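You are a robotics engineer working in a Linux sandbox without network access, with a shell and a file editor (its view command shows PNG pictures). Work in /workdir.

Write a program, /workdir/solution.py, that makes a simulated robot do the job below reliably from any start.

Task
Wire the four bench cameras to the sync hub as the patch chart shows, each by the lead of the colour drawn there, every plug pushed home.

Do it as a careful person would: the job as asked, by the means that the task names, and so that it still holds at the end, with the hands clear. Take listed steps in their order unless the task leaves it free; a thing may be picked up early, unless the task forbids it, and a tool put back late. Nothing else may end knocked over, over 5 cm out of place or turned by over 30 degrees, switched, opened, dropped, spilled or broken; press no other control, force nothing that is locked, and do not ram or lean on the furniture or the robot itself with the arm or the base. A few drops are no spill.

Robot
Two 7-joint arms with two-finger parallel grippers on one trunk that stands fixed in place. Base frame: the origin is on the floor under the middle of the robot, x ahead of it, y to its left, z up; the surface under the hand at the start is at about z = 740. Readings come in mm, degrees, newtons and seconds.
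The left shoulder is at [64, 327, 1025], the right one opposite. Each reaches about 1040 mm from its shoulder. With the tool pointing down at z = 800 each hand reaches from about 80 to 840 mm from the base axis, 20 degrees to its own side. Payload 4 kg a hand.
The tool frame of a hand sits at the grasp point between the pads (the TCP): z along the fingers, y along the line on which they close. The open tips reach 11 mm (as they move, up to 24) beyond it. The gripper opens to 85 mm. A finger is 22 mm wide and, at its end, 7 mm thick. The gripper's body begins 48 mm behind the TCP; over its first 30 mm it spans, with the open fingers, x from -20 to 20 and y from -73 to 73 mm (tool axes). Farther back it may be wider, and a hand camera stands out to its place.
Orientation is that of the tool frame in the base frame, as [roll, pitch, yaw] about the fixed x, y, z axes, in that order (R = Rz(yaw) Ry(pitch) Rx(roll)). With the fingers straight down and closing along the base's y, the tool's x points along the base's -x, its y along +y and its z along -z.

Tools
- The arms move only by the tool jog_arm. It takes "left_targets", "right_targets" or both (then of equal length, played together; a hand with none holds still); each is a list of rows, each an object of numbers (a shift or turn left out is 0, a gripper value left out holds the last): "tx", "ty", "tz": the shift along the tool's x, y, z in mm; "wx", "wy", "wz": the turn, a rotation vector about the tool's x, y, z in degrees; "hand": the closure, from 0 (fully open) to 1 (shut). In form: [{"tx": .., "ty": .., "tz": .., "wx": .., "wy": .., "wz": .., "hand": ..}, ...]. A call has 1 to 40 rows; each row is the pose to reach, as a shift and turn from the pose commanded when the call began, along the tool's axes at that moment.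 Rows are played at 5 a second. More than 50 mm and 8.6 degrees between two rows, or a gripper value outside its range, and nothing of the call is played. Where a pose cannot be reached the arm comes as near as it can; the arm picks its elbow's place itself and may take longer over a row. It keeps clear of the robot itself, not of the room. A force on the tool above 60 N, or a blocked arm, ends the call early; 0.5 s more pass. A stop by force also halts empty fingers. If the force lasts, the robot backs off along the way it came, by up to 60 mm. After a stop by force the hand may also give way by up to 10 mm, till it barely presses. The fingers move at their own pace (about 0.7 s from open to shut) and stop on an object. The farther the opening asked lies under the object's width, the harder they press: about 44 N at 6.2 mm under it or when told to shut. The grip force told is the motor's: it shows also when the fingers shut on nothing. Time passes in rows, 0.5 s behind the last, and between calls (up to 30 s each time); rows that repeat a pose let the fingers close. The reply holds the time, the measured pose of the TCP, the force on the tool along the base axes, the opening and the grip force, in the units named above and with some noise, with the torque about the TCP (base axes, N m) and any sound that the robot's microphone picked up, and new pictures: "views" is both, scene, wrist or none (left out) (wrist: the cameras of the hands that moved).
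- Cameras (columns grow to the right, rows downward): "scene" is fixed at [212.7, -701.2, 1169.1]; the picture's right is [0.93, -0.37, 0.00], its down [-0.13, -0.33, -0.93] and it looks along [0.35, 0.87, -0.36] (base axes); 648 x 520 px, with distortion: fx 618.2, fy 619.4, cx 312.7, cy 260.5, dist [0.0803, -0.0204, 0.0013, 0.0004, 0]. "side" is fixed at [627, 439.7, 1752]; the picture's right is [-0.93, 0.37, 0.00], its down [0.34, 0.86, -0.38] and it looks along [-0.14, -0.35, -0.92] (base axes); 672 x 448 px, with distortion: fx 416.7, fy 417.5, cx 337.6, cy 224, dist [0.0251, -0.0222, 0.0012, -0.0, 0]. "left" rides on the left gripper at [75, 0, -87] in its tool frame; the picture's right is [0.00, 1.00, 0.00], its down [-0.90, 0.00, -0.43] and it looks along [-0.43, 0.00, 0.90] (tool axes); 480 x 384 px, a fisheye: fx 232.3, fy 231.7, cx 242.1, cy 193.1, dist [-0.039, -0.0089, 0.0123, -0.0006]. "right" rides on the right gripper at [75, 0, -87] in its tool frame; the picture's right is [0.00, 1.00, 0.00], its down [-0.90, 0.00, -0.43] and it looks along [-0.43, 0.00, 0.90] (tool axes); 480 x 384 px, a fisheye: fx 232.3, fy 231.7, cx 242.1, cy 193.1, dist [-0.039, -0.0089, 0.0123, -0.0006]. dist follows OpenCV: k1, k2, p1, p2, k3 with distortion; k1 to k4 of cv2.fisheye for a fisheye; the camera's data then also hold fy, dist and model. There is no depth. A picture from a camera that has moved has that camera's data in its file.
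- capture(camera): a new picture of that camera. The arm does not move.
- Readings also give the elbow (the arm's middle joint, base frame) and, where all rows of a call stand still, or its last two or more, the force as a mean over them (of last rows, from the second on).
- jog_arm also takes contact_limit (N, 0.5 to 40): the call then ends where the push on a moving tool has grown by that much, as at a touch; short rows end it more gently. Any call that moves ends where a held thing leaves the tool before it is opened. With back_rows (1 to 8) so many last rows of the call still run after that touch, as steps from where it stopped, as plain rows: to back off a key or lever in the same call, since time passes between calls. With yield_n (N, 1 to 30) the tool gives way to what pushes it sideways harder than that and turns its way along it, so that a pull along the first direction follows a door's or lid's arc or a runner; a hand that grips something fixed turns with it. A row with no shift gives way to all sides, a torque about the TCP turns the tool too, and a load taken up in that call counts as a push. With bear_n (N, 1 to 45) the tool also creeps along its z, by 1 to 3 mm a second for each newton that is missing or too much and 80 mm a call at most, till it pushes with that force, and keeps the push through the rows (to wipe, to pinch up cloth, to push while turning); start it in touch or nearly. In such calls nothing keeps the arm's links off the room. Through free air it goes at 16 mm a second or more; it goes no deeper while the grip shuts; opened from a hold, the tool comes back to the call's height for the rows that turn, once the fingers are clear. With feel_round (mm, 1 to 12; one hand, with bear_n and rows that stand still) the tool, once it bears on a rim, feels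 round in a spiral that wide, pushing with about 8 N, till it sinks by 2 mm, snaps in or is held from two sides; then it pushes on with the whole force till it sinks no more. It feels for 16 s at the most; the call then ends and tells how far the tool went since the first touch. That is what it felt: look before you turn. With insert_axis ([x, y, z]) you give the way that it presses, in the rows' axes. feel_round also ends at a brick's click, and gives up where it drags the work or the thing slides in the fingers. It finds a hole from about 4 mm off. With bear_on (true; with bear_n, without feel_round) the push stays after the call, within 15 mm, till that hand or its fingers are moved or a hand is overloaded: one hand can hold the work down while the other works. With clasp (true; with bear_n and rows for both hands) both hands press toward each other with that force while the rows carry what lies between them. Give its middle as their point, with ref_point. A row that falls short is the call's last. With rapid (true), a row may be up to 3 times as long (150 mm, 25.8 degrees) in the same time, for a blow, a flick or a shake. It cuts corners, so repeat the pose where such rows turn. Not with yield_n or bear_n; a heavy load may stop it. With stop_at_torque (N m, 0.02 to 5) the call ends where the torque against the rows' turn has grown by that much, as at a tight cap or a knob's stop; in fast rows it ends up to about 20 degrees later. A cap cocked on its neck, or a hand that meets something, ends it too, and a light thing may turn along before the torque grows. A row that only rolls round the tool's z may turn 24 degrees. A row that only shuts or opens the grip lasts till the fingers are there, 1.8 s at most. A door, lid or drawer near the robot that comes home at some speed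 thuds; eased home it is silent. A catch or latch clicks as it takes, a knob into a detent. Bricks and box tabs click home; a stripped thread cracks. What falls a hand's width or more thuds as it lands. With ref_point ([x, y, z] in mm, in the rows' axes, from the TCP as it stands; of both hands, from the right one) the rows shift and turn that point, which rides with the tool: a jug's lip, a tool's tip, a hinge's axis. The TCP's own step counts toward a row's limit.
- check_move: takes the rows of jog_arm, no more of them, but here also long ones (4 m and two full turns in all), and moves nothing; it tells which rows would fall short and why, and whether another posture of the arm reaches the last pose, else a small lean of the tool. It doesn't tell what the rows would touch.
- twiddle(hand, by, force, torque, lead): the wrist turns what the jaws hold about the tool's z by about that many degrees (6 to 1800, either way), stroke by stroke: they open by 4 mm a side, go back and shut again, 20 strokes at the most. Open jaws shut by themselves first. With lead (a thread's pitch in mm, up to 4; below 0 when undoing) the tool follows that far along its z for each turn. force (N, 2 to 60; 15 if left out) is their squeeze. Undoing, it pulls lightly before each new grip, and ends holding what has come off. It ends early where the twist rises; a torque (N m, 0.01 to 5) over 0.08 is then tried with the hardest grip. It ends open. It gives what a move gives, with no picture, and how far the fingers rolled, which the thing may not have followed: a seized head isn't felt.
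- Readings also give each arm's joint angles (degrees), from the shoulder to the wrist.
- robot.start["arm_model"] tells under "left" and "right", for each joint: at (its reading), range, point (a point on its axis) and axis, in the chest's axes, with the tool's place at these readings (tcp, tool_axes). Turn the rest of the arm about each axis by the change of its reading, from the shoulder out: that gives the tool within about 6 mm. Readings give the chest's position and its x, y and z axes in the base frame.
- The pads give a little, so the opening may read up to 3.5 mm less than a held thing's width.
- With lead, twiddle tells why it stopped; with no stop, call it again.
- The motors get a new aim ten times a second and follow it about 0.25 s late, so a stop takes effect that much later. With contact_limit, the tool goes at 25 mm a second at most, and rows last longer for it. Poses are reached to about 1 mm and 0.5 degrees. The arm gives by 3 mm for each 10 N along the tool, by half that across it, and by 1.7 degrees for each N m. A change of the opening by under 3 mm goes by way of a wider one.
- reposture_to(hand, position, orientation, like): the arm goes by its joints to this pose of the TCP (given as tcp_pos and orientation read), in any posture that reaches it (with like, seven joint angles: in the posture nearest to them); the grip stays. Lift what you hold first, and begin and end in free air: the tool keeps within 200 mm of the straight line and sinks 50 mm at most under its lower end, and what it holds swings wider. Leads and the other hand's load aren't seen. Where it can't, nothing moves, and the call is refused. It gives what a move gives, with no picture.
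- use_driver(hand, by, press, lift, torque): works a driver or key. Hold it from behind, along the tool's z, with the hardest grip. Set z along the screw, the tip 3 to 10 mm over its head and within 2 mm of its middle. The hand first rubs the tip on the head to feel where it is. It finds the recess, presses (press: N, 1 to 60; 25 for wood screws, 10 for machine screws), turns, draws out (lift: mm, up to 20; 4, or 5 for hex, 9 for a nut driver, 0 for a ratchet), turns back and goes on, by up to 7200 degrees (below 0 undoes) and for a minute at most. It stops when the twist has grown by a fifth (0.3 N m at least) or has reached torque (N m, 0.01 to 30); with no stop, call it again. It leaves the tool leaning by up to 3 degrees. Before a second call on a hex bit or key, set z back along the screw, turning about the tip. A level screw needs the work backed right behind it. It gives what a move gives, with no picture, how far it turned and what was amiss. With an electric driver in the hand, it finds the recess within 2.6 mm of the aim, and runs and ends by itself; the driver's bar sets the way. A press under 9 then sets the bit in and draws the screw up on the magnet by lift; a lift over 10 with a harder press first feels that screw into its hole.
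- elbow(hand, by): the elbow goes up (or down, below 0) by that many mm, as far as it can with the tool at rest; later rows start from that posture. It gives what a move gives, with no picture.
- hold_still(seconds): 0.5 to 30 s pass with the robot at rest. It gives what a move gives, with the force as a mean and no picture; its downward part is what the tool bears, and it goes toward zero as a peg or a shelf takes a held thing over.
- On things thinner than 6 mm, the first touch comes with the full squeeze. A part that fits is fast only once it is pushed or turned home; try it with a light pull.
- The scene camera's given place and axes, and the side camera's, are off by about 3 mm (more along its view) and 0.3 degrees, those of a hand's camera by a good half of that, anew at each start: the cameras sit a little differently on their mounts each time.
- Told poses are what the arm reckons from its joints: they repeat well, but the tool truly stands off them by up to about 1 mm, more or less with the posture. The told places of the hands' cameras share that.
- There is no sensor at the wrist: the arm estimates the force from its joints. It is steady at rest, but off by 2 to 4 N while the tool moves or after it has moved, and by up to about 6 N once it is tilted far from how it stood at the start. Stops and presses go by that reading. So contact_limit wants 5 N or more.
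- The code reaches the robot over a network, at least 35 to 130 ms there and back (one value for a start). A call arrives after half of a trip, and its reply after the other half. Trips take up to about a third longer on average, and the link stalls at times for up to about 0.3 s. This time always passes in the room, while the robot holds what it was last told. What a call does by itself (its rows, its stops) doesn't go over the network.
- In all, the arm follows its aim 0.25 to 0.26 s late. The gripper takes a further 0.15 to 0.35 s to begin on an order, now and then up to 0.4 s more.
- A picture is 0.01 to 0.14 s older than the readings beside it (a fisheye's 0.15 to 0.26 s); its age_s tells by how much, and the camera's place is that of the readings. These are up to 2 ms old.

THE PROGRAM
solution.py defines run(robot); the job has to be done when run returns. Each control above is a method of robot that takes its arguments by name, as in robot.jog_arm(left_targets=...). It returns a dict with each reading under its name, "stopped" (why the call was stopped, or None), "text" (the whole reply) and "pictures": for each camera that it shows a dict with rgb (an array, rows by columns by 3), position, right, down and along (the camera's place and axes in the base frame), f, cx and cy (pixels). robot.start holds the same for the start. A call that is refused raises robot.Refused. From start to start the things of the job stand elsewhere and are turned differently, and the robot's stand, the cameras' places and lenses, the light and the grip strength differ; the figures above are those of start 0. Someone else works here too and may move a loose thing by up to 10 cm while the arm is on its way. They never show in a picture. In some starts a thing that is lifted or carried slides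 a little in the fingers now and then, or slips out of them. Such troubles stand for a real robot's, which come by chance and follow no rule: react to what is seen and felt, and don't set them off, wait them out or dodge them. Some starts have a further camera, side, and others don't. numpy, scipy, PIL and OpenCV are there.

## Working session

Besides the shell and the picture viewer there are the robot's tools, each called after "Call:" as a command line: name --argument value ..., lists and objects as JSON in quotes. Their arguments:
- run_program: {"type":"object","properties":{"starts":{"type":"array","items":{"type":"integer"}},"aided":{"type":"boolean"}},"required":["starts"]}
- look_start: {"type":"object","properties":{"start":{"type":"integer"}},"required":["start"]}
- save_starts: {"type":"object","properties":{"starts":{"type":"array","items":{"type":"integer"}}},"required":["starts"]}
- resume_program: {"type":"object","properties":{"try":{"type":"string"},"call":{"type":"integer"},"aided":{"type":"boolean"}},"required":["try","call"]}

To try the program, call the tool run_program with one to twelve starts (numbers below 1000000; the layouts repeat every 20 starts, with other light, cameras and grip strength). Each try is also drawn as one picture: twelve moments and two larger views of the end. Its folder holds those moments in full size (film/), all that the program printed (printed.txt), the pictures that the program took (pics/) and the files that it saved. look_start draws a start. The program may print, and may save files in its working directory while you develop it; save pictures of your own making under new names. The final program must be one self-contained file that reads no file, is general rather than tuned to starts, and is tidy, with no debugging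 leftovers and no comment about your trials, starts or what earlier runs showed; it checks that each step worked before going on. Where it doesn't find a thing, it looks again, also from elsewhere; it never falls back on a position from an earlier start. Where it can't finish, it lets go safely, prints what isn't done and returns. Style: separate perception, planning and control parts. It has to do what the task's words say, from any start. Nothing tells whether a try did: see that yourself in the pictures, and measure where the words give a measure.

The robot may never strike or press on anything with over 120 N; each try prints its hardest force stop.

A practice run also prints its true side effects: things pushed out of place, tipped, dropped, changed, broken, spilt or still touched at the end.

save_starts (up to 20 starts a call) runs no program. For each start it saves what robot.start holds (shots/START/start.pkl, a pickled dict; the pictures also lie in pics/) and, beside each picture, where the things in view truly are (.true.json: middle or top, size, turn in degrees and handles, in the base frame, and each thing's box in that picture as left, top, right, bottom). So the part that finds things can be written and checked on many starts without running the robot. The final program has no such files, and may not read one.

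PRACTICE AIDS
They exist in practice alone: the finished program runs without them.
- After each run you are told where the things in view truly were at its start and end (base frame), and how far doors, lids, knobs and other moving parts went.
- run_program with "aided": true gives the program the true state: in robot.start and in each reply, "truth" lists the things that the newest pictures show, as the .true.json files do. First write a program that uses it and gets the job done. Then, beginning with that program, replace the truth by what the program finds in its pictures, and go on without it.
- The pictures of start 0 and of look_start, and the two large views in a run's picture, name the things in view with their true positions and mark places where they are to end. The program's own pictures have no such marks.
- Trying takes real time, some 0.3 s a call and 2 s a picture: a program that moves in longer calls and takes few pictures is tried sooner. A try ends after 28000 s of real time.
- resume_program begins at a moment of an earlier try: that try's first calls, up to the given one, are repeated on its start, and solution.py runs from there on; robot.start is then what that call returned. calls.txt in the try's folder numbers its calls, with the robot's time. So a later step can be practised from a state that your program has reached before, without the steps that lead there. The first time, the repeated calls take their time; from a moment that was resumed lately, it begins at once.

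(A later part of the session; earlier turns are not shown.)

```bash
cd /workdir; cat parts/63_pair.py parts/65_order.py parts/67_tug.py
```

```text
# ======================================================================================
# Planning: how two leads lie on one another
# ======================================================================================


def passing_ys(places, other_points, other_places):
    """Where along the bench plugs count as lying: between another lead's plugs if inside its bight."""
    x, y = np.asarray(places, float).T[:2]
    sides = (other_points.imag - y[:, None]) * (np.abs(other_points.real - x[:, None]) < 10)
    inside = (sides.max(axis=1) > 8) & (sides.min(axis=1) < -8)
    low, high = sorted(place[1] for place in other_places)
    return np.where(inside, np.clip(y, low + 1, high - 1), y).tolist()


class Pair(NamedTuple):
    """Two leads, 0 and 1, with the plugs 0, 1 and 2, 3: where along the bench these are, and the tangle.

    The tangle is Conway's fraction of the two cables. It begins as 0/1 for leads side by side and
    changes whenever a plug passes one of the other lead. upper is the lead that lies on the other,
    or BOTH once a plug has been lifted over a lead that its own cable is still tucked under.
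    """

    ys: tuple
    seated: tuple = (False,) * 4
    tangle: tuple = (0, 1)
    upper: int = None

    BOTH = 2
    TOUCH = 90  # leads whose plugs are farther apart than this don't touch

    @staticmethod
    def seen(ys, seated, uppers):
        """From the upper lead at each crossing, beginning with the one farthest from the plugs."""
        left = int(sum(ys[2:]) > sum(ys[:2]))
        twists = sum((-1) ** k * (1 if upper == left else -1) for k, upper in enumerate(uppers))
        a, b, c, d = (y + (3 - k) / 10 for k, y in enumerate(sorted(ys, reverse=True)))
        places = (a, c, b, d) if twists % 2 else (a, b, c, d)
        pair = Pair(places[2 * left:] + places[:2 * left], seated, (twists, 1), uppers[-1] if uppers else None)
        return pair.now(ys, seated)

    @property
    def crossings(self):
        """How many crossings no sliding of the cables can take out."""
        return sum(map(abs, self.tangle)) - 1

    @property
    def gap(self):
        return max(min(self.ys[:2]) - max(self.ys[2:]), min(self.ys[2:]) - max(self.ys[:2]))

    def passed(self, plug, y):
        """The other lead's plugs that a plug passes on its way to y, in that order."""
        between = [k for k in range(4) if k // 2 != plug // 2 and (self.ys[k] > self.ys[plug]) != (self.ys[k] > y)]
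        return sorted(between, key=lambda k: abs(self.ys[k] - self.ys[plug]))

    def after(self, plug, y, seated, lifted=True):
        """The pair once a plug is at y; a lifted plug passes over the others, a dragged one keeps its layer."""
        (p, q), lead = self.tangle, plug // 2
        y -= (plug + 1) / 100  # no two plugs are ever exactly abreast
        rightward = 1 if y < self.ys[plug] else -1
        over = rightward if lifted or self.upper == lead else -rightward
        passed = self.passed(plug, y)
        for k in passed:
            in_middle = sum(self.ys[other] > self.ys[k] for other in range(4) if other != plug) == 1
            ways = [(p + sign * q, q) if in_middle else (p, q - sign * p) for sign in (over, -over)]
            p, q = ways[0] if lifted else min(ways, key=lambda way: abs(way[0]) + abs(way[1]))
        pair = Pair(put(self.ys, plug, y), put(self.seated, plug, seated), (p, q), self.upper)
        if pair.gap > self.TOUCH and lifted and not pair.crossings:
            return pair._replace(upper=None)
        if self.upper == self.BOTH or (lifted and passed and self.upper == 1 - lead and not self.crossings):
            return pair._replace(upper=self.BOTH)
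        if pair.crossings == 1:
            first = int(max(pair.ys[2:]) > max(pair.ys[:2]))
            return pair._replace(upper=first if p * q > 0 else 1 - first)
        return pair._replace(upper=lead) if lifted and passed else pair

    def now(self, ys, seated, lifted=None):
        """The pair with its plugs where they are found, after one of them may have been lifted."""
        pair = self
        for plug in sorted(range(4), key=lambda k: k != lifted):
            pair = pair.after(plug, ys[plug], seated[plug], plug == lifted)
        return pair

    def snag(self, plug, y, after):
        """The cost of the loose plugs that carrying a plug to y may drag, and the seated ones it may pull out."""
        lead, passed, mate_loose = plug // 2, self.passed(plug, y), not self.seated[plug ^ 1]
        hooked, beneath = after.crossings > 1, self.upper in (1 - lead, self.BOTH) and self.crossings < 2
        laid_down, other_loose = not after.seated[plug], not all(self.seated[k] for k in range(4) if k // 2 != lead)
        rough = laid_down or other_loose or (passed and mate_loose)
        exposure = 0.2 + 2.0 * mate_loose + (4.5 if rough else 2.0 if hooked else 0.8 * bool(passed))
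        pull = 1 if passed else min(max((abs(y - self.ys[plug]) - 30) / 120, 0.7 if laid_down else 0.15), 1)
        return exposure * pull * (after.crossings if hooked else beneath)


@lru_cache(maxsize=40000)
def pair_snags(pair, goals):
    """The least cost in snags of taking a pair's loose plugs to their goals by the shortest ways."""
    costs = []
    for plug, (y, goal) in enumerate(zip(pair.ys, goals)):
        overtakes_mate = (goal < pair.ys[plug ^ 1]) != bool(plug % 2)
        changes_hands = min(y, goal) < -ZONE and max(y, goal) > ZONE
        if not pair.seated[plug] and (pair.seated[plug ^ 1] or not overtakes_mate):
            costs.append(sum(pair_step(pair, goals, plug, 0 if changes_hands else goal, not changes_hands)[1:]))
    return min(costs, default=0.0)


@lru_cache(maxsize=40000)
def pair_step(pair, goals, plug, y, seated):
    """The pair after a move, the cost in snags of that move, and that of the rest."""
    after = pair.after(plug, y, seated)
    return after, pair.snag(plug, y, after), pair_snags(after, goals)


# ======================================================================================
# Planning: the order of the moves
# ======================================================================================

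EASY_SPAN, MAX_SPAN = 355.0, 405.0  # plugs farther apart than this drag each other a little, and a lot
LEFT, RIGHT = 0, 1
COURSE_POINTS = 32
BULB = np.array([0, -0.24, 0, -0.25, 0, 0.12])  # the waves, in radians, in the heading of a cable at ease


def resting_yaw(end, spot, other):
    """The heading that its cable gives a plug at a spot: the farther from the other plug, the more outward."""
    outward = 1 if end == LEFT else -1
    dx, dy = (spot[0] - other[0]) * outward, (spot[1] - other[1]) * outward
    return 0.5 * math.degrees(math.atan2(-dx, dy)) + outward * (0.29 * math.hypot(dx, dy) - 40)


def place_at(spot, yaw, limit):
    """A plug's place, with its heading held within a limit and rounded to 15 degrees."""
    return round(spot[0]), round(spot[1]), 15 * round(max(-limit, min(yaw, limit)) / 15)


class Lead(NamedTuple):
    """For a lead's left and right plug: its socket, its place and whether it is in that socket.

    The left plug gets the left socket, so that the cable neither twists nor loops.
    """

    colour: str
    sockets: tuple
    places: tuple
    seated: tuple

    def after(self, end, place, seated):
        """The lead once a plug is at a place; the cable turns and draws the other plug if that is loose."""
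        other, other_seated = self.places[1 - end], self.seated[1 - end]
        if not other_seated:
            share = max(1 - EASY_SPAN / math.dist(place[:2], other[:2]), 0)
            spot = [stays + share * (goes - stays) for stays, goes in zip(other[:2], place)]
            other = place_at(spot, 0.78 * resting_yaw(1 - end, other, place) + 0.22 * other[2], 75)
        order = 1 if end == LEFT else -1
        return Lead(self.colour, self.sockets, (place, other)[::order], (seated, other_seated)[::order])

    def allows(self, end, place):
        """Whether one plug can go to a place while the other stays where it is."""
        other = self.places[1 - end]
        in_order = (place[1] - other[1]) * (1 if end == LEFT else -1) > 30
        return in_order and 70 < math.dist(place[:2], other[:2]) < MAX_SPAN


@dataclass(frozen=True)
class Move:
    """A hand takes one end of a lead to its socket, or else lays it down at a spot."""

    colour: str
    end: int
    side: str
    grip: Grip
    spot: tuple
    socket: str


def along_plugs(places, distances):
    """Points, as x + iy, at so many mm ahead of the fronts of plugs at places."""
    places = np.asarray(places, float)
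    return places[..., :1] + 1j * places[..., 1:2] + np.exp(1j * np.radians(places[..., 2:])) * distances


def lead_courses(places):
    """Points, as x + iy, along leads that bend from their own bulb shape as little as their plugs allow."""
    places = np.asarray(places, float)
    plugs = along_plugs(places, np.linspace(NOSE_LENGTH, -BODY_LENGTH - BOOT_LENGTH, 4))
    first, last = np.radians(places[:, LEFT, 2:]), np.radians(places[:, RIGHT, 2:])
    share, orders = (np.arange(COURSE_POINTS - 8) + 0.5) / (COURSE_POINTS - 8), np.arange(1, 7)
    waves = np.sin(np.pi * np.outer(orders, share))
    unstrained = first + np.pi + (last - first + np.pi) * share + BULB @ waves
    bends, amounts = waves / np.sqrt(orders)[:, None], np.zeros((len(places), len(orders)))
    for _ in range(10):
        steps = np.exp(1j * (unstrained + amounts @ bends)) * CABLE_LENGTH / len(share)
        effect = 1j * steps @ bends.T
        needed = (plugs[:, RIGHT, -1] - plugs[:, LEFT, -1] - steps.sum(axis=1) + (effect * amounts).sum(axis=1))
        effect, needed = (np.stack([z.real, z.imag], axis=1) for z in (effect, needed[:, None]))
        pull = np.linalg.solve(effect @ effect.swapaxes(1, 2) + 100 * np.eye(2), needed)
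        amounts += np.clip((effect * pull).sum(axis=1) - amounts, -0.5, 0.5)
    return np.hstack([plugs[:, LEFT], plugs[:, LEFT, -1:] + steps.cumsum(axis=1), plugs[:, RIGHT]])


def likely_cover(courses, middles):
    """From 0 to 1: how likely leads along courses lie in the way of taking plugs."""
    return np.clip((48 - np.abs(courses - middles).min(axis=-1, initial=np.inf)) / 38, 0, 1) ** 2


def overhangs(courses):
    """How far leads along courses reach over the table's near edge; a hanging cable rolls its plug."""
    return np.maximum(-BENCH_DEPTH - courses.real.min(axis=-1), 0)


def likely_swept(before, courses, middles):
    """From 0 to 1: how likely a cable pushes plugs along as its points slide from before to those of courses."""
    ways = courses - before
    shares = np.clip(((middles - before) * ways.conj()).real / (np.abs(ways) ** 2 + 1), 0.2, 0.8)
    near = np.clip((20 - np.abs(before + shares * ways - middles)) / 10, 0, 1)
    return (near * np.minimum(np.abs(ways) / 60, 1)).max(axis=-1)


@dataclass
class Outlook:
    """The bench after some moves.

    cover[lead, end, other] tells how another lead hides a plug. pairs holds each two leads' Pair
    by their indices, and snags what that pair is still likely to cost.
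    """

    leads: tuple
    courses: np.ndarray
    cover: np.ndarray
    pairs: dict
    snags: dict
    moves: tuple = ()
    cost: float = 0.0
    estimate: float = 0.0

    @property
    def loose(self):
        return sum(lead.seated.count(False) for lead in self.leads)


class Planner:
    """Searches for few moves that seat all plugs without burying, dragging or hooking a lead.

    A plug that no one hand can take to its socket is first laid down where the other reaches it,
    and one that lies where another lead is to run is first moved aside.
    """

    BEAMS, SPOTS_KEPT = (70, 200), 2
    FAIR_COST = 4.5  # of seating one plug; a dearer plan calls for a wider search
    MOST_LAID_DOWN = 3  # moves in a row that seat no plug
    SPOTS = list(itertools.product((-70, -110, -150, -190, -230), range(-416, 417, 32)))
    ASKEWS = 0, 10, 20, -20
    TILT_COSTS = {15: 0.0, 5: 0.15, -5: 0.3, -15: 0.4}
    COVER_COST, PERCH_COST, SWEEP_COST = 7.0, 4.0, 2.0
    ASIDE_COST, DETOUR_COST, WAIT_COST, WAY_COST = 0.8, 3.0, 0.4, 1 / 600
    FAIR_OVERHANG = 45.0  # costs as much as a move
    LIFTED_POINTS = 9  # of a lead's course, next to the plug that is carried

    def __init__(self, reaches, bench, sockets):
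        """sockets gives, by name, each socket's place and the sides that know it closely."""
        self.reaches, self.bench, self.sockets = reaches, bench, sockets
        self.setbacks, self.times_moved = Counter(), Counter()
        self.rolled_at = []

    def note_moved(self, move):
        self.times_moved[move.colour, move.end] += 1

    def note_setback(self, move):
        self.setbacks[move.colour, move.end, move.side, move.grip.tilt] += 1

    @lru_cache(maxsize=None)
    def _grips(self, place, askews=(0,), height=BODY_HEIGHT / 2):
        """The grips with which the hands reach a plug at a place, by (side, tilt)."""
        plug, found = self.bench.plug_at(place, height), {}
        for (side, reach), tilt, askew in itertools.product(self.reaches.items(), self.TILT_COSTS, askews):
            if (side, tilt) in found or reach.sign * place[1] < -ZONE or (tilt < 0 and place[0] > -70):
                continue
            grip = Grip(tilt, askew * reach.sign)
            if reach.reaches(self.bench.frame, grip.on(plug), grip.on(plug).moved(HOVER * UP)):
                found[side, tilt] = grip
        return found

    @lru_cache(maxsize=20000)
    def _ways(self, start, spot=None, socket=None):
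        """The sides and grips that take a plug from a place to a spot or into a socket."""
        if socket:
            place, sides = self.sockets[socket]
            ends = [way for way in self._grips(place, height=SOCKET_HEIGHT) if way[0] in sides]
        else:
            ends = self._grips(spot)
        return [(side, grip) for (side, tilt), grip in self._grips(start, self.ASKEWS).items()
                if (side, tilt) in ends]

    def _goals(self, lead):
        return [self.sockets[name][0] for name in lead.sockets]

    @lru_cache(maxsize=10000)
    def _detours(self, lead):
        """How often, at the least, a plug of a lead has yet to be laid down on its way."""
        loose, goals = [end for end in (LEFT, RIGHT) if not lead.seated[end]], self._goals(lead)
        direct = [end for end in loose if self._ways(lead.places[end], socket=lead.sockets[end])]
        ready = len(loose) < 2 or any(lead.allows(end, goals[end]) for end in direct)
        return max(len(loose) - len(direct), int(not ready))

    @lru_cache(maxsize=10000)
    def _cost_left(self, lead):
        """About what it takes to seat the rest of a lead, were no other lead in the way."""
        way = sum(math.dist(place[:2], goal[:2]) for place, goal in zip(lead.places, self._goals(lead)))
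        return lead.seated.count(False) + self.DETOUR_COST * self._detours(lead) + self.WAY_COST * way

    def _options(self, lead, end):
        """Each move of one plug, with the lead after it and its own cost."""
< truncated lines 314-325 >
...5)
            ways = self._ways(lead.places[end], spot, socket) if allowed else []
            if ways:
                way, after = min(ways, key=way_cost), lead.after(end, place, bool(socket))
                span = math.dist(*(place[:2] for place in after.places))
                cost = 1 + way_cost(way) + self.WAY_COST * length + max(span - 320, 0) / 200
                cost += self.ASIDE_COST * bool(spot) * (1 + self.times_moved[lead.colour, end])
                options.append((Move(lead.colour, end, *way, spot, socket), after, cost))
        return options

    def _pair_goals(self, leads, key):
        return tuple(goal[1] for index in key for goal in self._goals(leads[index]))

    def _pair_steps(self, outlook, index, end, afters):
        """For each pair that a lead is in, what each of its moves makes of that pair."""
        places, seated = np.array([after.places[end] for after in afters]), [after.seated[end] for after in afters]
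        steps = {}
        for key, pair in outlook.pairs.items():
            if index in key:
                goals, plug, other = self._pair_goals(outlook.leads, key), 2 * key.index(index) + end, sum(key) - index
                targets = list(zip(passing_ys(places, outlook.courses[other], outlook.leads[other].places), seated))
                by_target = {target: pair_step(pair, goals, plug, *target) for target in set(targets)}
                steps[key] = [by_target[target] for target in targets]
        return steps

    def _waiting(self, outlook, index):
        """How many other leads have a plug that was laid down and is still loose."""
        moved = {*self.times_moved, *((move.colour, move.end) for move in outlook.moves)}
        return sum(any((lead.colour, end) in moved and not lead.seated[end] for end in (LEFT, RIGHT))
                   for k, lead in enumerate(outlook.leads) if k != index)

    def _swept(self, outlook, index, end, before, courses):
        """How many loose plugs of other leads each move of one plug is likely to push along."""
        places = [place for k, lead in enumerate(outlook.leads) if k != index
                  for place, seated in zip(lead.places, lead.seated) if not seated]
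        low = slice(self.LIFTED_POINTS, None) if end == LEFT else slice(-self.LIFTED_POINTS)
        middles = along_plugs(np.reshape(places, (-1, 3)), -BODY_LENGTH / 2)
        return likely_swept(before[low], courses[:, None, low], middles).sum(axis=1)

    def _followers(self, outlook, index, end, options, before, courses):
        """The outlooks after the most promising moves of one plug."""
        moves, afters, costs = zip(*options)
        middles = along_plugs([lead.places for lead in outlook.leads], -BODY_LENGTH / 2)
        moved = along_plugs([after.places[end] for after in afters], -BODY_LENGTH / 2)
        cover = np.repeat(outlook.cover[None], len(moves), axis=0)
        from_moved, from_kept = (np.abs(middles - middles[index, k])[..., 0] for k in (end, 1 - end))
        following = np.maximum(from_kept / (from_kept + from_moved + 1) - 0.4, 0)
        staying = 1 - np.abs(moved - middles[index, end])[:, None] * following / 20
        cover[:, :, :, index] = np.maximum(likely_cover(courses[:, None, None], middles),
                                           staying * outlook.cover[:, :, index])
        cover[:, index, end] = likely_cover(outlook.courses, moved[:, None])
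        cover[:, index, :, index] = 0
        seated = np.repeat([[lead.seated for lead in outlook.leads]], len(moves), axis=0)
        seated[:, index] = [after.seated for after in afters]
        cover[seated] = 0

        steps = self._pair_steps(outlook, index, end, afters)
        snags_now, snags_left = sum((np.array([step[1:] for step in row]).T for row in steps.values()),
                                    np.zeros((2, len(moves))))
        costs = (outlook.cost + np.array(costs) + snags_now + self.WAIT_COST * self._waiting(outlook, index)
                 + (overhangs(courses) / self.FAIR_OVERHANG) ** 2
                 + self.COVER_COST * outlook.cover[index, end].max()
                 + self.PERCH_COST * cover[:, index, end].max(axis=1)
                 + self.SWEEP_COST * self._swept(outlook, index, end, before, courses))
        others = (sum(self._cost_left(lead) for k, lead in enumerate(outlook.leads) if k != index)
                  + sum(snag for key, snag in outlook.snags.items() if key not in steps))
        lasting = np.where(seated.all(axis=2), 1.0, 0.4)[:, None, None]
        estimates = (costs + list(map(self._cost_left, afters)) + others + snags_left
                     + self.COVER_COST * (cover * lasting).max(axis=3).sum(axis=(1, 2)))
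        kinds = {}
        for k in np.argsort(estimates):
            kinds.setdefault((moves[k].socket, self._detours(afters[k])), []).append(k)
        for k in (k for kind in kinds.values() for k in kind[:self.SPOTS_KEPT]):
            leads, all_courses = list(outlook.leads), outlook.courses.copy()
            leads[index], all_courses[index] = afters[k], courses[k]
            pairs = {**outlook.pairs, **{key: row[k][0] for key, row in steps.items()}}
            snags = {**outlook.snags, **{key: row[k][2] for key, row in steps.items()}}
            yield Outlook(tuple(leads), all_courses, cover[k].copy(), pairs, snags, outlook.moves + (moves[k],),
                          costs[k], estimates[k])

    def _varied(self, outlooks, count):
        """The most promising outlooks, with only a few that have moved the same plugs."""
        groups = {}
        for outlook in sorted(outlooks, key=lambda o: o.estimate):
            moved = frozenset((move.colour, move.end, move.socket) for move in outlook.moves)
            group = groups.setdefault((moved, tuple(map(self._detours, outlook.leads))), {})
            if len(group) < 2:
                group.setdefault(outlook.leads, outlook)
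        kept = [outlook for group in groups.values() for outlook in group.values()]
        return sorted(kept, key=lambda o: o.estimate)[:count]

    def in_reach(self, place):
        return bool(self._grips(place, self.ASKEWS))

    def refuge(self, move, lead, other_courses, stretched=False):
        """A clear spot where the hand that makes a move can lay the plug down if that move fails.

        It is near where the plug lay, or else a new one that stretches the cable, to take a twist out.
        """
        leads = [lead] + [after for option, after, _ in self._options(lead, move.end)
                          if option.spot and (move.side, move.grip.tilt) in self._grips(option.spot)]
        spots = [after.places[move.end] for after in leads]
        middles = along_plugs(spots, -BODY_LENGTH / 2)
        costs = (self.COVER_COST * likely_cover(other_courses, middles[:, None]).max(axis=1, initial=0)
                 + (overhangs(lead_courses([after.places for after in leads])) / self.FAIR_OVERHANG) ** 2
                 + np.abs(middles - middles[0])[:, 0] / 150)
        if stretched:
            self.rolled_at.append(middles[0, 0])
            costs += 3 * (np.abs(middles - self.rolled_at) < 45).sum(axis=1)
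            costs -= [math.dist(spot[:2], lead.places[1 - move.end][:2]) / 60 for spot in spots]
        return spots[costs.argmin()]

    def _search(self, start, width):
        """The best outlook that a beam search of some width gets to, seating one more plug each round."""
        @lru_cache(maxsize=150)
        def options(lead, end):
            found = self._options(lead, end)
            courses = lead_courses([lead.places] + [after.places for _, after, _ in found])
            return found and (found, courses[0], courses[1:])

        beam = [start]
        while beam:
            best, one_more_seated = beam[0], []
            for _ in range(1 + self.MOST_LAID_DOWN):
                followers = [follower for outlook in beam for index, lead in enumerate(outlook.leads)
                             for end in (LEFT, RIGHT) if not lead.seated[end] and options(lead, end)
                             for follower in self._followers(outlook, index, end, *options(lead, end))]
                one_more_seated += [f for f in followers if f.moves[-1].socket]
                beam = self._varied([f for f in followers if f.moves[-1].spot], width)
            beam = self._varied(one_more_seated, width)
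        return best

    def plan(self, leads, courses, cover, pairs):
        """The moves of the best plan found, which may stop short of the whole job."""
        snags = {key: pair_snags(pair, self._pair_goals(leads, key)) for key, pair in pairs.items()}
        start = Outlook(tuple(leads), courses, cover, pairs, snags)
        for width in self.BEAMS:
            best = self._search(start, width)
            if not best.loose and best.cost < self.FAIR_COST * start.loose:
                break
        return best.moves


# ======================================================================================
# Planning: freeing a plug by its cable
# ======================================================================================


@dataclass
class Tug:
    """A hand takes a cable at one tool pose and draws it through others, so that its plug follows."""

    colour: str
    side: str
    start: Pose
    path: list

    OPENING = 16.0


class TugPlanner:
    """Finds where to take a cable and where to draw it so that its plug comes to lie in the open.

    A pull is (cost, the fingers' heading, their stops); a stop is (point, height, turn so far).
    """

    PULLS = list(itertools.product((60, 90, 130), (0, 30, -30, 60, -60, 90, -90), (0, 45, -45, 90, -90)))
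    STIFF_LENGTH = 70.0  # a plug turns with the fingers if they hold its cable this near to its front
    BEND_RADIUS = 25.0  # a cable that is bent more tightly flings its plug aside when it is let go

    def __init__(self, reaches, bench):
        self.reaches, self.bench = reaches, bench
        self.tried = []

    def _holds(self, cells, course, others, anchors):
        """Bits of cable on the table, as (cost, way from the plug's front, middle, direction away from it)."""
        ways = TRACE_STEP * np.arange(len(course))
        for k in np.flatnonzero((ways >= 60) & (ways < min(330, ways[-1] - 10)))[::2]:
            bit = close_to(cells, course[k:k + 1], 7)
            if len(bit) < 5:
                continue
            middle, away = bit.mean(), np.exp(1j * np.angle(course[k + 2] - course[k - 2]))
            if middle.real > 8 - BENCH_DEPTH and all(abs(middle - anchor) > 100 for anchor in anchors):
                room = np.abs(np.r_[others, course[np.abs(ways - ways[k]) > 40]] - middle).min()
                tries = sum(abs(middle - earlier) < 15 for earlier in self.tried)
                yield ways[k] / 120 + np.clip((22 - room) / 3, 0, 5) + tries, ways[k], middle, away

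    def _strained(self, way, point, away, anchors):
        """Whether too little cable is left between the fingers and a socket for an easy bend."""
        spans = np.array(anchors) - point
        bends = np.abs(np.angle(spans / away))
        return (np.abs(spans) + self.BEND_RADIUS * (bends - np.sin(bends)) > LEAD_LENGTH - way).any()

    def _drags(self, cells, course, others, anchors):
        """The pulls that drag a plug over the table."""
        def astray(point, nearest, farthest):
            return max(point.real - nearest, farthest - point.real, abs(point.imag) - 430, 0) / 25

        for cost, way, middle, away in self._holds(cells, course, others, anchors):
            for length, swing, spin in self.PULLS:
                goal, turned = middle + length * away * np.exp(1j * np.radians(swing)), np.exp(1j * np.radians(spin))
                if (goal.real < 15 - BENCH_DEPTH or (spin and way > self.STIFF_LENGTH)
                        or self._strained(way, goal, away * turned, anchors)):
                    continue
                to_front = (course[0] - middle) * turned
                if way > self.STIFF_LENGTH:
                    to_front = (course[0] - goal) * min((0.3 * abs(to_front) + 0.7 * way) / abs(course[0] - goal), 1)
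                body = goal + to_front * (1 - BODY_LENGTH / 2 / abs(to_front))
                outcome = (3 * likely_cover(others, body) + astray(body, -70, -240) + astray(goal, -60, -250)
                           + max(abs(np.angle(to_front, deg=True)) - 45, 0) / 40
                           + max(50 - abs(goal + to_front - course[0]), 0) / 10)
                effort = length / 200 + abs(swing) / 100 + abs(spin) / 150
                stops = (middle, 0, 0), (0.8 * middle + 0.2 * goal, 15, 0.2 * spin), (goal, 15, spin)
                yield cost + outcome + effort, np.angle(away, deg=True), stops

    def _hauls(self, cells, course, others, anchors, outward):
        """The pulls that lift a plug from below the table's edge and swing it in, to the outward side."""
        hanging = np.full(max(int(LEAD_LENGTH / TRACE_STEP) - len(course), 0), course[0])
        for cost, way, middle, away in self._holds(cells, np.r_[hanging, course], others, anchors):
            heading, home = np.angle(away, deg=True), course[-1].imag
            spin, height = wrap(-90 * outward - heading), min(0.8 * way, 170)
            yield cost, heading, ((middle, 0, 0), (complex(-150, (middle.imag + home) / 2), height, spin / 2),
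                                  (complex(-150, home + 125 * outward), height, spin),
                                  (complex(-220, home + 50 * outward), 30, spin))

    def _tool(self, point, height, yaw):
        place = self.bench.frame.world([point.real, point.imag, FINGER_REACH + 0.3 + height])
        return Pose(place, tool_axes(self.bench.frame.yaw + yaw, 0))

    def plan(self, colour, cells, course, others, anchors, outward, obstacles):
        """The best tug, or None. course is the lead's trace from the plug on; outward is 1 for a left plug."""
        lead = cells, course, others, anchors
        hangs = course[0].real < 10 - BENCH_DEPTH and len(close_to(cells, course, 15)) > 0.85 * len(cells)
        pulls = self._hauls(*lead, outward) if hangs else self._drags(*lead)
        for _, heading, stops in sorted(pulls, key=lambda pull: pull[0]):
            sides = sorted(SIDES, key=lambda side: -SIDES[side] * stops[0][0].imag)
            for side, yaw in itertools.product(sides, sorted((wrap(heading), wrap(heading + 180)), key=abs)):
                tools = [self._tool(point, height, yaw + spin) for point, height, spin in stops]
                if (all(abs(yaw + spin) <= 110 and SIDES[side] * point.imag > -ZONE for point, _, spin in stops)
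                        and all(obstacles.clear_of(tool, Tug.OPENING) for tool in tools)
                        and self.reaches[side].reaches(self.bench.frame, *tools, tools[0].moved(HOVER * UP))):
                    self.tried.append(stops[0][0])
                    return Tug(colour, side, tools[0], tools[1:])
        return None
```

```bash
cd /workdir; cat parts/70_arm.py parts/75_hand.py
```

```text
# ======================================================================================
# Control: one arm
# ======================================================================================

WORK_POSTURE = [-10, 20, -40, 90, 15, 75, 150]
MOST_ROWS = 40


class Setback(Exception):
    """A step failed in a way that a new look and a new plan may mend."""


class Slip(Setback):
    """A plug that was held has left the fingers."""


class Rolled(Setback):
    """A plug is held, but not by its sides."""


class Stuck(Exception):
    """The job can't go on."""


def closure(opening):
    return float(np.interp(opening, [0, 15, 26, 43, 60, 85], [1, 0.82, 0.7, 0.5, 0.3, 0]))


class Arm:
    """Moves one hand by poses in the base frame and takes its pictures."""

    def __init__(self, robot, side):
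        self.robot, self.side, self.sign = robot, side, SIDES[side]
        self.reply = robot.start
        self.reach = Reach(robot.start, side)
        self.calibration = Calibration()
        self.heard = Counter()
        self.shut = False

    def _call(self, control, **arguments):
        reply = getattr(self.robot, control)(**arguments)
        self.reply = {**self.reply, **reply}
        for sounds in re.findall(r"^heard(.*)", reply["text"], re.MULTILINE):
            self.heard.update(re.findall(r"\w+", sounds))
        return not reply["stopped"]

    def _reading(self, name):
        return self.reply[f"{self.side}_{name}"]

    @property
    def pose(self):
        return Pose(np.array(self._reading("tcp_pos"), float), turn("xyz", self._reading("orientation")))

    @property
    def force(self):
        return np.array(self._reading("contact_force"), float)

    @property
    def joints(self):
        return np.array(self._reading("joint angles"), float)

    @property
    def elbow(self):
        return np.array(self._reading("elbow"), float)

    @property
    def opening(self):
        return float(self._reading("width"))

    def _steps(self, path, step, spin):
        """Poses along a path, no more than a step and a spin apart."""
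        poses = []
        for start, goal in zip((self.pose, *path), path):
            distance, angle = start.gap(goal)
            count = int(max(1, np.ceil(distance / step), np.ceil(angle / spin)))
            poses += [start.toward(goal, k / count) for k in range(1, count + 1)]
        return poses

    def _row(self, pose, opening):
        change = self.pose.inverse() @ pose
        values = [*change.p, *Rotation.from_matrix(change.R).as_rotvec(degrees=True)]
        row = dict(zip(("tx", "ty", "tz", "wx", "wy", "wz"), map(float, values)))
        return row if opening is None else {**row, "hand": closure(opening)}

    def _play(self, rows, **options):
        return self._call("jog_arm", **{f"{self.side}_targets": rows}, **options)

    def move(self, *path, step=40.0, spin=8.0, opening=None, rest=0, **options):
        """Go through the poses and stay for so many rows; returns whether nothing stopped the hand."""
        poses = self._steps(path, step, spin)
        poses += poses[-1:] * rest
        return all(self._play([self._row(pose, opening) for pose in poses[k:k + MOST_ROWS]], **options)
                   for k in range(0, len(poses), MOST_ROWS))

    def go(self, *path, **options):
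        """Move through free air, and make sure that the hand got there."""
        if not self.move(*path, **options):
            raise Setback(f"the {self.side} hand was stopped: {self.reply['stopped']}")
        distance, angle = self.pose.gap(path[-1])
        if distance > 8 or angle > 5:
            raise Setback(f"the {self.side} hand fell short of its goal")

    def settle(self, goal, tolerance=1.0):
        """Take out what the motors left of the way to a pose."""
        for _ in range(3):
            distance, angle = self.pose.gap(goal)
            if distance + 0.5 * angle < tolerance:
                break
            self.move(goal, rest=1)

    def grip(self, opening):
        self.shut = opening < BODY_HEIGHT
        self._play([{"hand": closure(opening)}] * 3)

    def unwind(self):
        """Take the posture with the elbow up and the wrist in mid range, unless the arm has it."""
        if self.joints[1] < 0 or self.joints[6] < 0:
            with suppress(self.robot.Refused):
                self._call("reposture_to", hand=self.side, position=self.pose.p.tolist(),
                           orientation=[180, 0, 180], like=WORK_POSTURE)

    def look(self):
        self._call("capture", camera=self.side)
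        return View(self.reply["pictures"][self.side], self.pose, self.opening).correct(self.calibration.mount)

    def look_from(self, tool, opening=None):
        if self.pose.gap(tool)[0] > 5 or opening is not None:
            self.move(tool, opening=opening, rest=2)
        return self.look()


# ======================================================================================
# Control: handling a plug
# ======================================================================================


class Hand(Arm):
    """Takes a plug from the table, and pushes it into a socket or lays it down."""

    LIFT = 65.0  # carries a plug over the plugs and cables that are in their sockets
    SLIP = 2.5  # a plug that has slid more than this in the fingers is taken anew
    RELEASE = 19.5  # an opening that keeps the fingers off the neighbouring plugs
    WIDE = 34.0  # an opening in which a plug that its cable turns doesn't jam
    NARROW = 18.5  # an opening that lets no other cable in beside the plug
    SQUEEZE = 7.0  # the opening asked for to hold a plug with the full force
    LEEWAY = 0.9  # of the opening's reading on a plug
    GAPS = 1.7, 2.6, 4.0  # the most that a plug may seem to stand off its socket, and after each further push
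    AIMS = [(0, 0), (0, 2.5), (0, -2.5), (2.5, 0), (-2.5, 0), (0, 5), (0, -5)]

    def __init__(self, robot, side):
        super().__init__(robot, side)
        self.colour = None
        self.held = None  # the held plug's pose in the tool frame
        self.advance = None  # where the picture showed its front when it was taken

    @property
    def bench(self):
        return BenchMap(self.calibration.fixtures["hub"])

    def socket(self, name):
        """A socket's pose as this arm reckons it: a camera's by its letter, a port's by number."""
        fixtures = self.calibration.fixtures
        return fixtures.get(name) if name in LETTERS else fixtures["hub"].shifted(y=-port_offset(int(name)))

    def pick(self, colour, plug, grip, seated, obstacles):
        for attempt in range(3):
            plug, view = self._sight(colour, plug, grip, seated)
            grip = grip.with_room(plug, obstacles, self.reach, self.bench)
            if not grip:
                raise Setback(f"there is no room for the hand at the {colour} plug")
            across = leads_across(view, colour, plug, 5)
            if len(across) < 2:
                break
            if np.ptp(across) > 20 or attempt == 2:
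                raise Setback(f"the {colour} plug lies under another lead")
            plug = self._draw_out(plug, grip, across)
        crowded = len(leads_across(view, colour, plug, 17)) > 2
        self._take(colour, plug, grip.on(plug), self.NARROW if crowded and not grip.askew else grip.opening,
                   BODY_WIDTH if crowded else math.hypot(BODY_WIDTH, BODY_HEIGHT))
        upright = abs(self.opening - BODY_WIDTH) < self.LEEWAY
        self.advance = plug_advance(self.look(), colour, self.pose @ self.held)
        if self.advance is None:
            self.held = None
            raise Setback(f"the {colour} plug doesn't show between the fingers")
        room = min(0.0, -35 - self.bench.place(plug)[0])
        self._carry(self.pose.moved(self.LIFT * UP + room * self.bench.frame.R[:, 0]), step=18)
        if not upright:
            raise Rolled(f"the {colour} plug had rolled over")

    def _sight(self, colour, plug, grip, seated):
        """Stop over a plug; returns where it lies now, and the picture."""
        for _ in range(2):
            self.go(grip.on(plug).moved(HOVER * UP), opening=grip.opening, rest=2)
            view = self.look()
            found = [pose for _, pose in find_plugs(view, colour, self.bench, seated)]
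            nearest = min(found, key=lambda pose: sum(pose.gap(plug)), default=None)
            distance, angle = nearest.gap(plug) if nearest else (np.inf, np.inf)
            if distance > 35 or angle > 25:
                raise Setback(f"the {colour} plug isn't where it was")
            plug = nearest
            if distance < 8 and angle < 8:
                break
        return plug, view

    def _draw_out(self, plug, grip, across):
        """Slide a plug from under a lead that lies across it, held by the end that is free."""
        if across.mean() > -BODY_LENGTH / 2:
            hold, way = np.clip(across.min() - 3, -18, 0), across.min() - NOSE_LENGTH - 20
        else:
            hold, way = np.clip(across.max() + 31, 0, 20), across.max() + BODY_LENGTH + 30
        self._close_at(grip.on(plug.shifted(x=hold)), self.NARROW)
        start = self.pose
        self.move(start.moved(2 * UP + way * plug.R[:, 0]), step=5, contact_limit=8)
        plug = plug.moved((self.pose.p - start.p) * [1, 1, 0])
        self.withdraw()
        return plug

    def tug(self, tug):
        """Take a cable, draw it along above the other leads, and lay it down."""
        self.go(tug.start.moved(HOVER * UP), opening=tug.OPENING, rest=2)
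        offset = cable_offset(self.look(), tug.colour, Pose.level([*tug.start.p[:2], TABLE_Z + 5], tug.start.yaw))
        if offset is None:
            raise Setback(f"the {tug.colour} cable isn't where it was")
        self._close_at(tug.start.shifted(y=offset), tug.OPENING, 0.0)
        if not 0.8 < self.opening < 3 * CABLE_RADIUS:
            raise Setback(f"the fingers shut at {self.opening} mm, not on the {tug.colour} cable")
        for tool in tug.path:
            if not self.move(tool, step=8, spin=5, contact_limit=8):
                break
        self.move(self.pose.moved((tug.start.p[2] + 5 - self.pose.p[2]) * UP), step=8, contact_limit=8)
        self.withdraw()

    def _close_at(self, tool, opening, squeeze=SQUEEZE):
        """Lower the open fingers to a pose and shut them; a cable may keep them a little higher."""
        self.go(tool.moved(22 * UP), opening=opening, rest=2 * (abs(opening - self.opening) > 2))
        self.settle(tool.moved(22 * UP), 1.5)
        self.move(tool, step=8, contact_limit=10)
        above = self.pose.p[2] - tool.p[2]
        if above > 5.5:
            raise Setback(f"something is in the way of the {self.side} hand's fingers")
        self.settle(tool.moved(max(above, 0) * UP), 1.2)
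        self.grip(squeeze)

    def _take(self, colour, plug, tool, opening, widest=BODY_WIDTH):
        """Close on a plug's body and note how it sits in the hand."""
        self._close_at(tool, opening)
        if not BODY_HEIGHT - self.LEEWAY < self.opening < widest + self.LEEWAY:
            raise Setback(f"the fingers shut at {self.opening} mm, not on the {colour} plug's body")
        between = Pose.level([*self.pose.p[:2], plug.p[2]], self.pose.yaw)
        middle = between.local(plug.world([-BODY_LENGTH / 2, 0, 0]))[0]
        self.colour, self.held = colour, self.pose.inverse() @ between.shifted(x=middle + BODY_LENGTH / 2)

    def _carry(self, *path, step=25, **options):
        try:
            self.go(*path, step=step, **options)
        finally:
            if self.opening < BODY_HEIGHT - 3:
                self.held = None
        if self.held is None:
            raise Slip(f"the {self.colour} plug slipped out of the fingers")

    def put_down(self, place):
        tool = self.bench.plug_at(place) @ self.held.inverse()
        self._carry(tool.moved(self.LIFT * UP), tool.moved(15 * UP))
        self.move(tool, step=5, contact_limit=8)
        self.withdraw(self.WIDE)

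    def let_go(self, place):
        """Lay down what the hand still holds, and take it clear."""
        try:
            if self.held:
                self.put_down(place)
        except Setback as setback:
            print(f"Setback: {setback}.")
        self.withdraw()

    def withdraw(self, opening=RELEASE):
        """Open the fingers and rise clear of the leads."""
        if self.shut:
            self.grip(max(opening, self.opening + 4.5))
        self.held = None
        if self.pose.p[2] < SOCKET_Z + 70:
            back = -unit(self.pose.R[:, 1] @ turn("z", 90))
            self.move(self.pose.moved(25 * UP + 4 * back), self.pose.moved(70 * UP + 30 * back), step=18, rest=2)

    def plug_in(self, socket):
        """Put the held plug into a socket, let go of it and see that it is home."""
        ahead, home = socket.R[:, 0], socket @ self.held.inverse()
        self._carry(home.moved(17 * UP - 80 * ahead), home.moved(6 * UP - 34 * ahead), rest=2)
        self._check_grip()
        if not any(self._enter(socket.shifted(y=y, z=z)) for y, z in self.AIMS):
            raise Setback(f"the {self.colour} plug doesn't go into its socket")
        self.withdraw()
        self.see_home(self.colour, socket, self.look())

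    def _sits_as_taken(self):
        advance = plug_advance(self.look(), self.colour, self.pose @ self.held)
        return advance is not None and abs(advance - self.advance) <= self.SLIP

    def _check_grip(self):
        if not self._sits_as_taken():
            raise Setback(f"the {self.colour} plug has slid in the fingers")

    def _depth(self, socket):
        return socket.local((self.pose @ self.held).p)[0]

    def _enter(self, aim):
        """Try the nose at one aim; push on if it goes in, else draw back."""
        ahead, home = aim.R[:, 0], aim @ self.held.inverse()
        before = home.moved(-(NOSE_LENGTH + 4) * ahead)
        self._carry(before, step=10)
        self.settle(before)
        start = self.pose
        snaps = self.heard["snap"]
        self.move(home.moved(-2 * ahead), step=3, contact_limit=14)
        if self._depth(aim) > 4 - NOSE_LENGTH:
            guided = self.pose.p - start.p
            self._push(aim, guided - ahead * (guided @ ahead))
            if self.heard["snap"] > snaps or (self._depth(aim) > -3 and self._sits_as_taken()):
                return True
        self._carry(before.moved(-2 * ahead), step=5)
        self._check_grip()
        return False

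    def _push(self, socket, sideways=0.0):
        beyond = (14 - self._depth(socket)) * socket.R[:, 0]
        self.move(self.pose.moved(beyond + sideways), step=2.5, contact_limit=20)

    def see_home(self, colour, socket, view, doubted=False):
        """Take hold of a plug again and push it if it is in doubt or shows a gap to its socket."""
        for pushes, most_gap in enumerate(self.GAPS):
            advance = plug_advance(view, colour, socket.shifted(x=-4))
            if advance is not None and 4 - advance < most_gap and (pushes or not doubted):
                return
            if advance is None or most_gap == self.GAPS[-1]:
                raise Setback(f"the {colour} plug isn't home")
            plug = socket.shifted(x=advance - 4)
            self.go(Grip().on(plug).moved(70 * UP), opening=self.RELEASE + 2)
            self._take(colour, plug, Grip().on(plug), self.RELEASE + 2)
            self._push(socket)
            self.withdraw()
            view = self.look()
```

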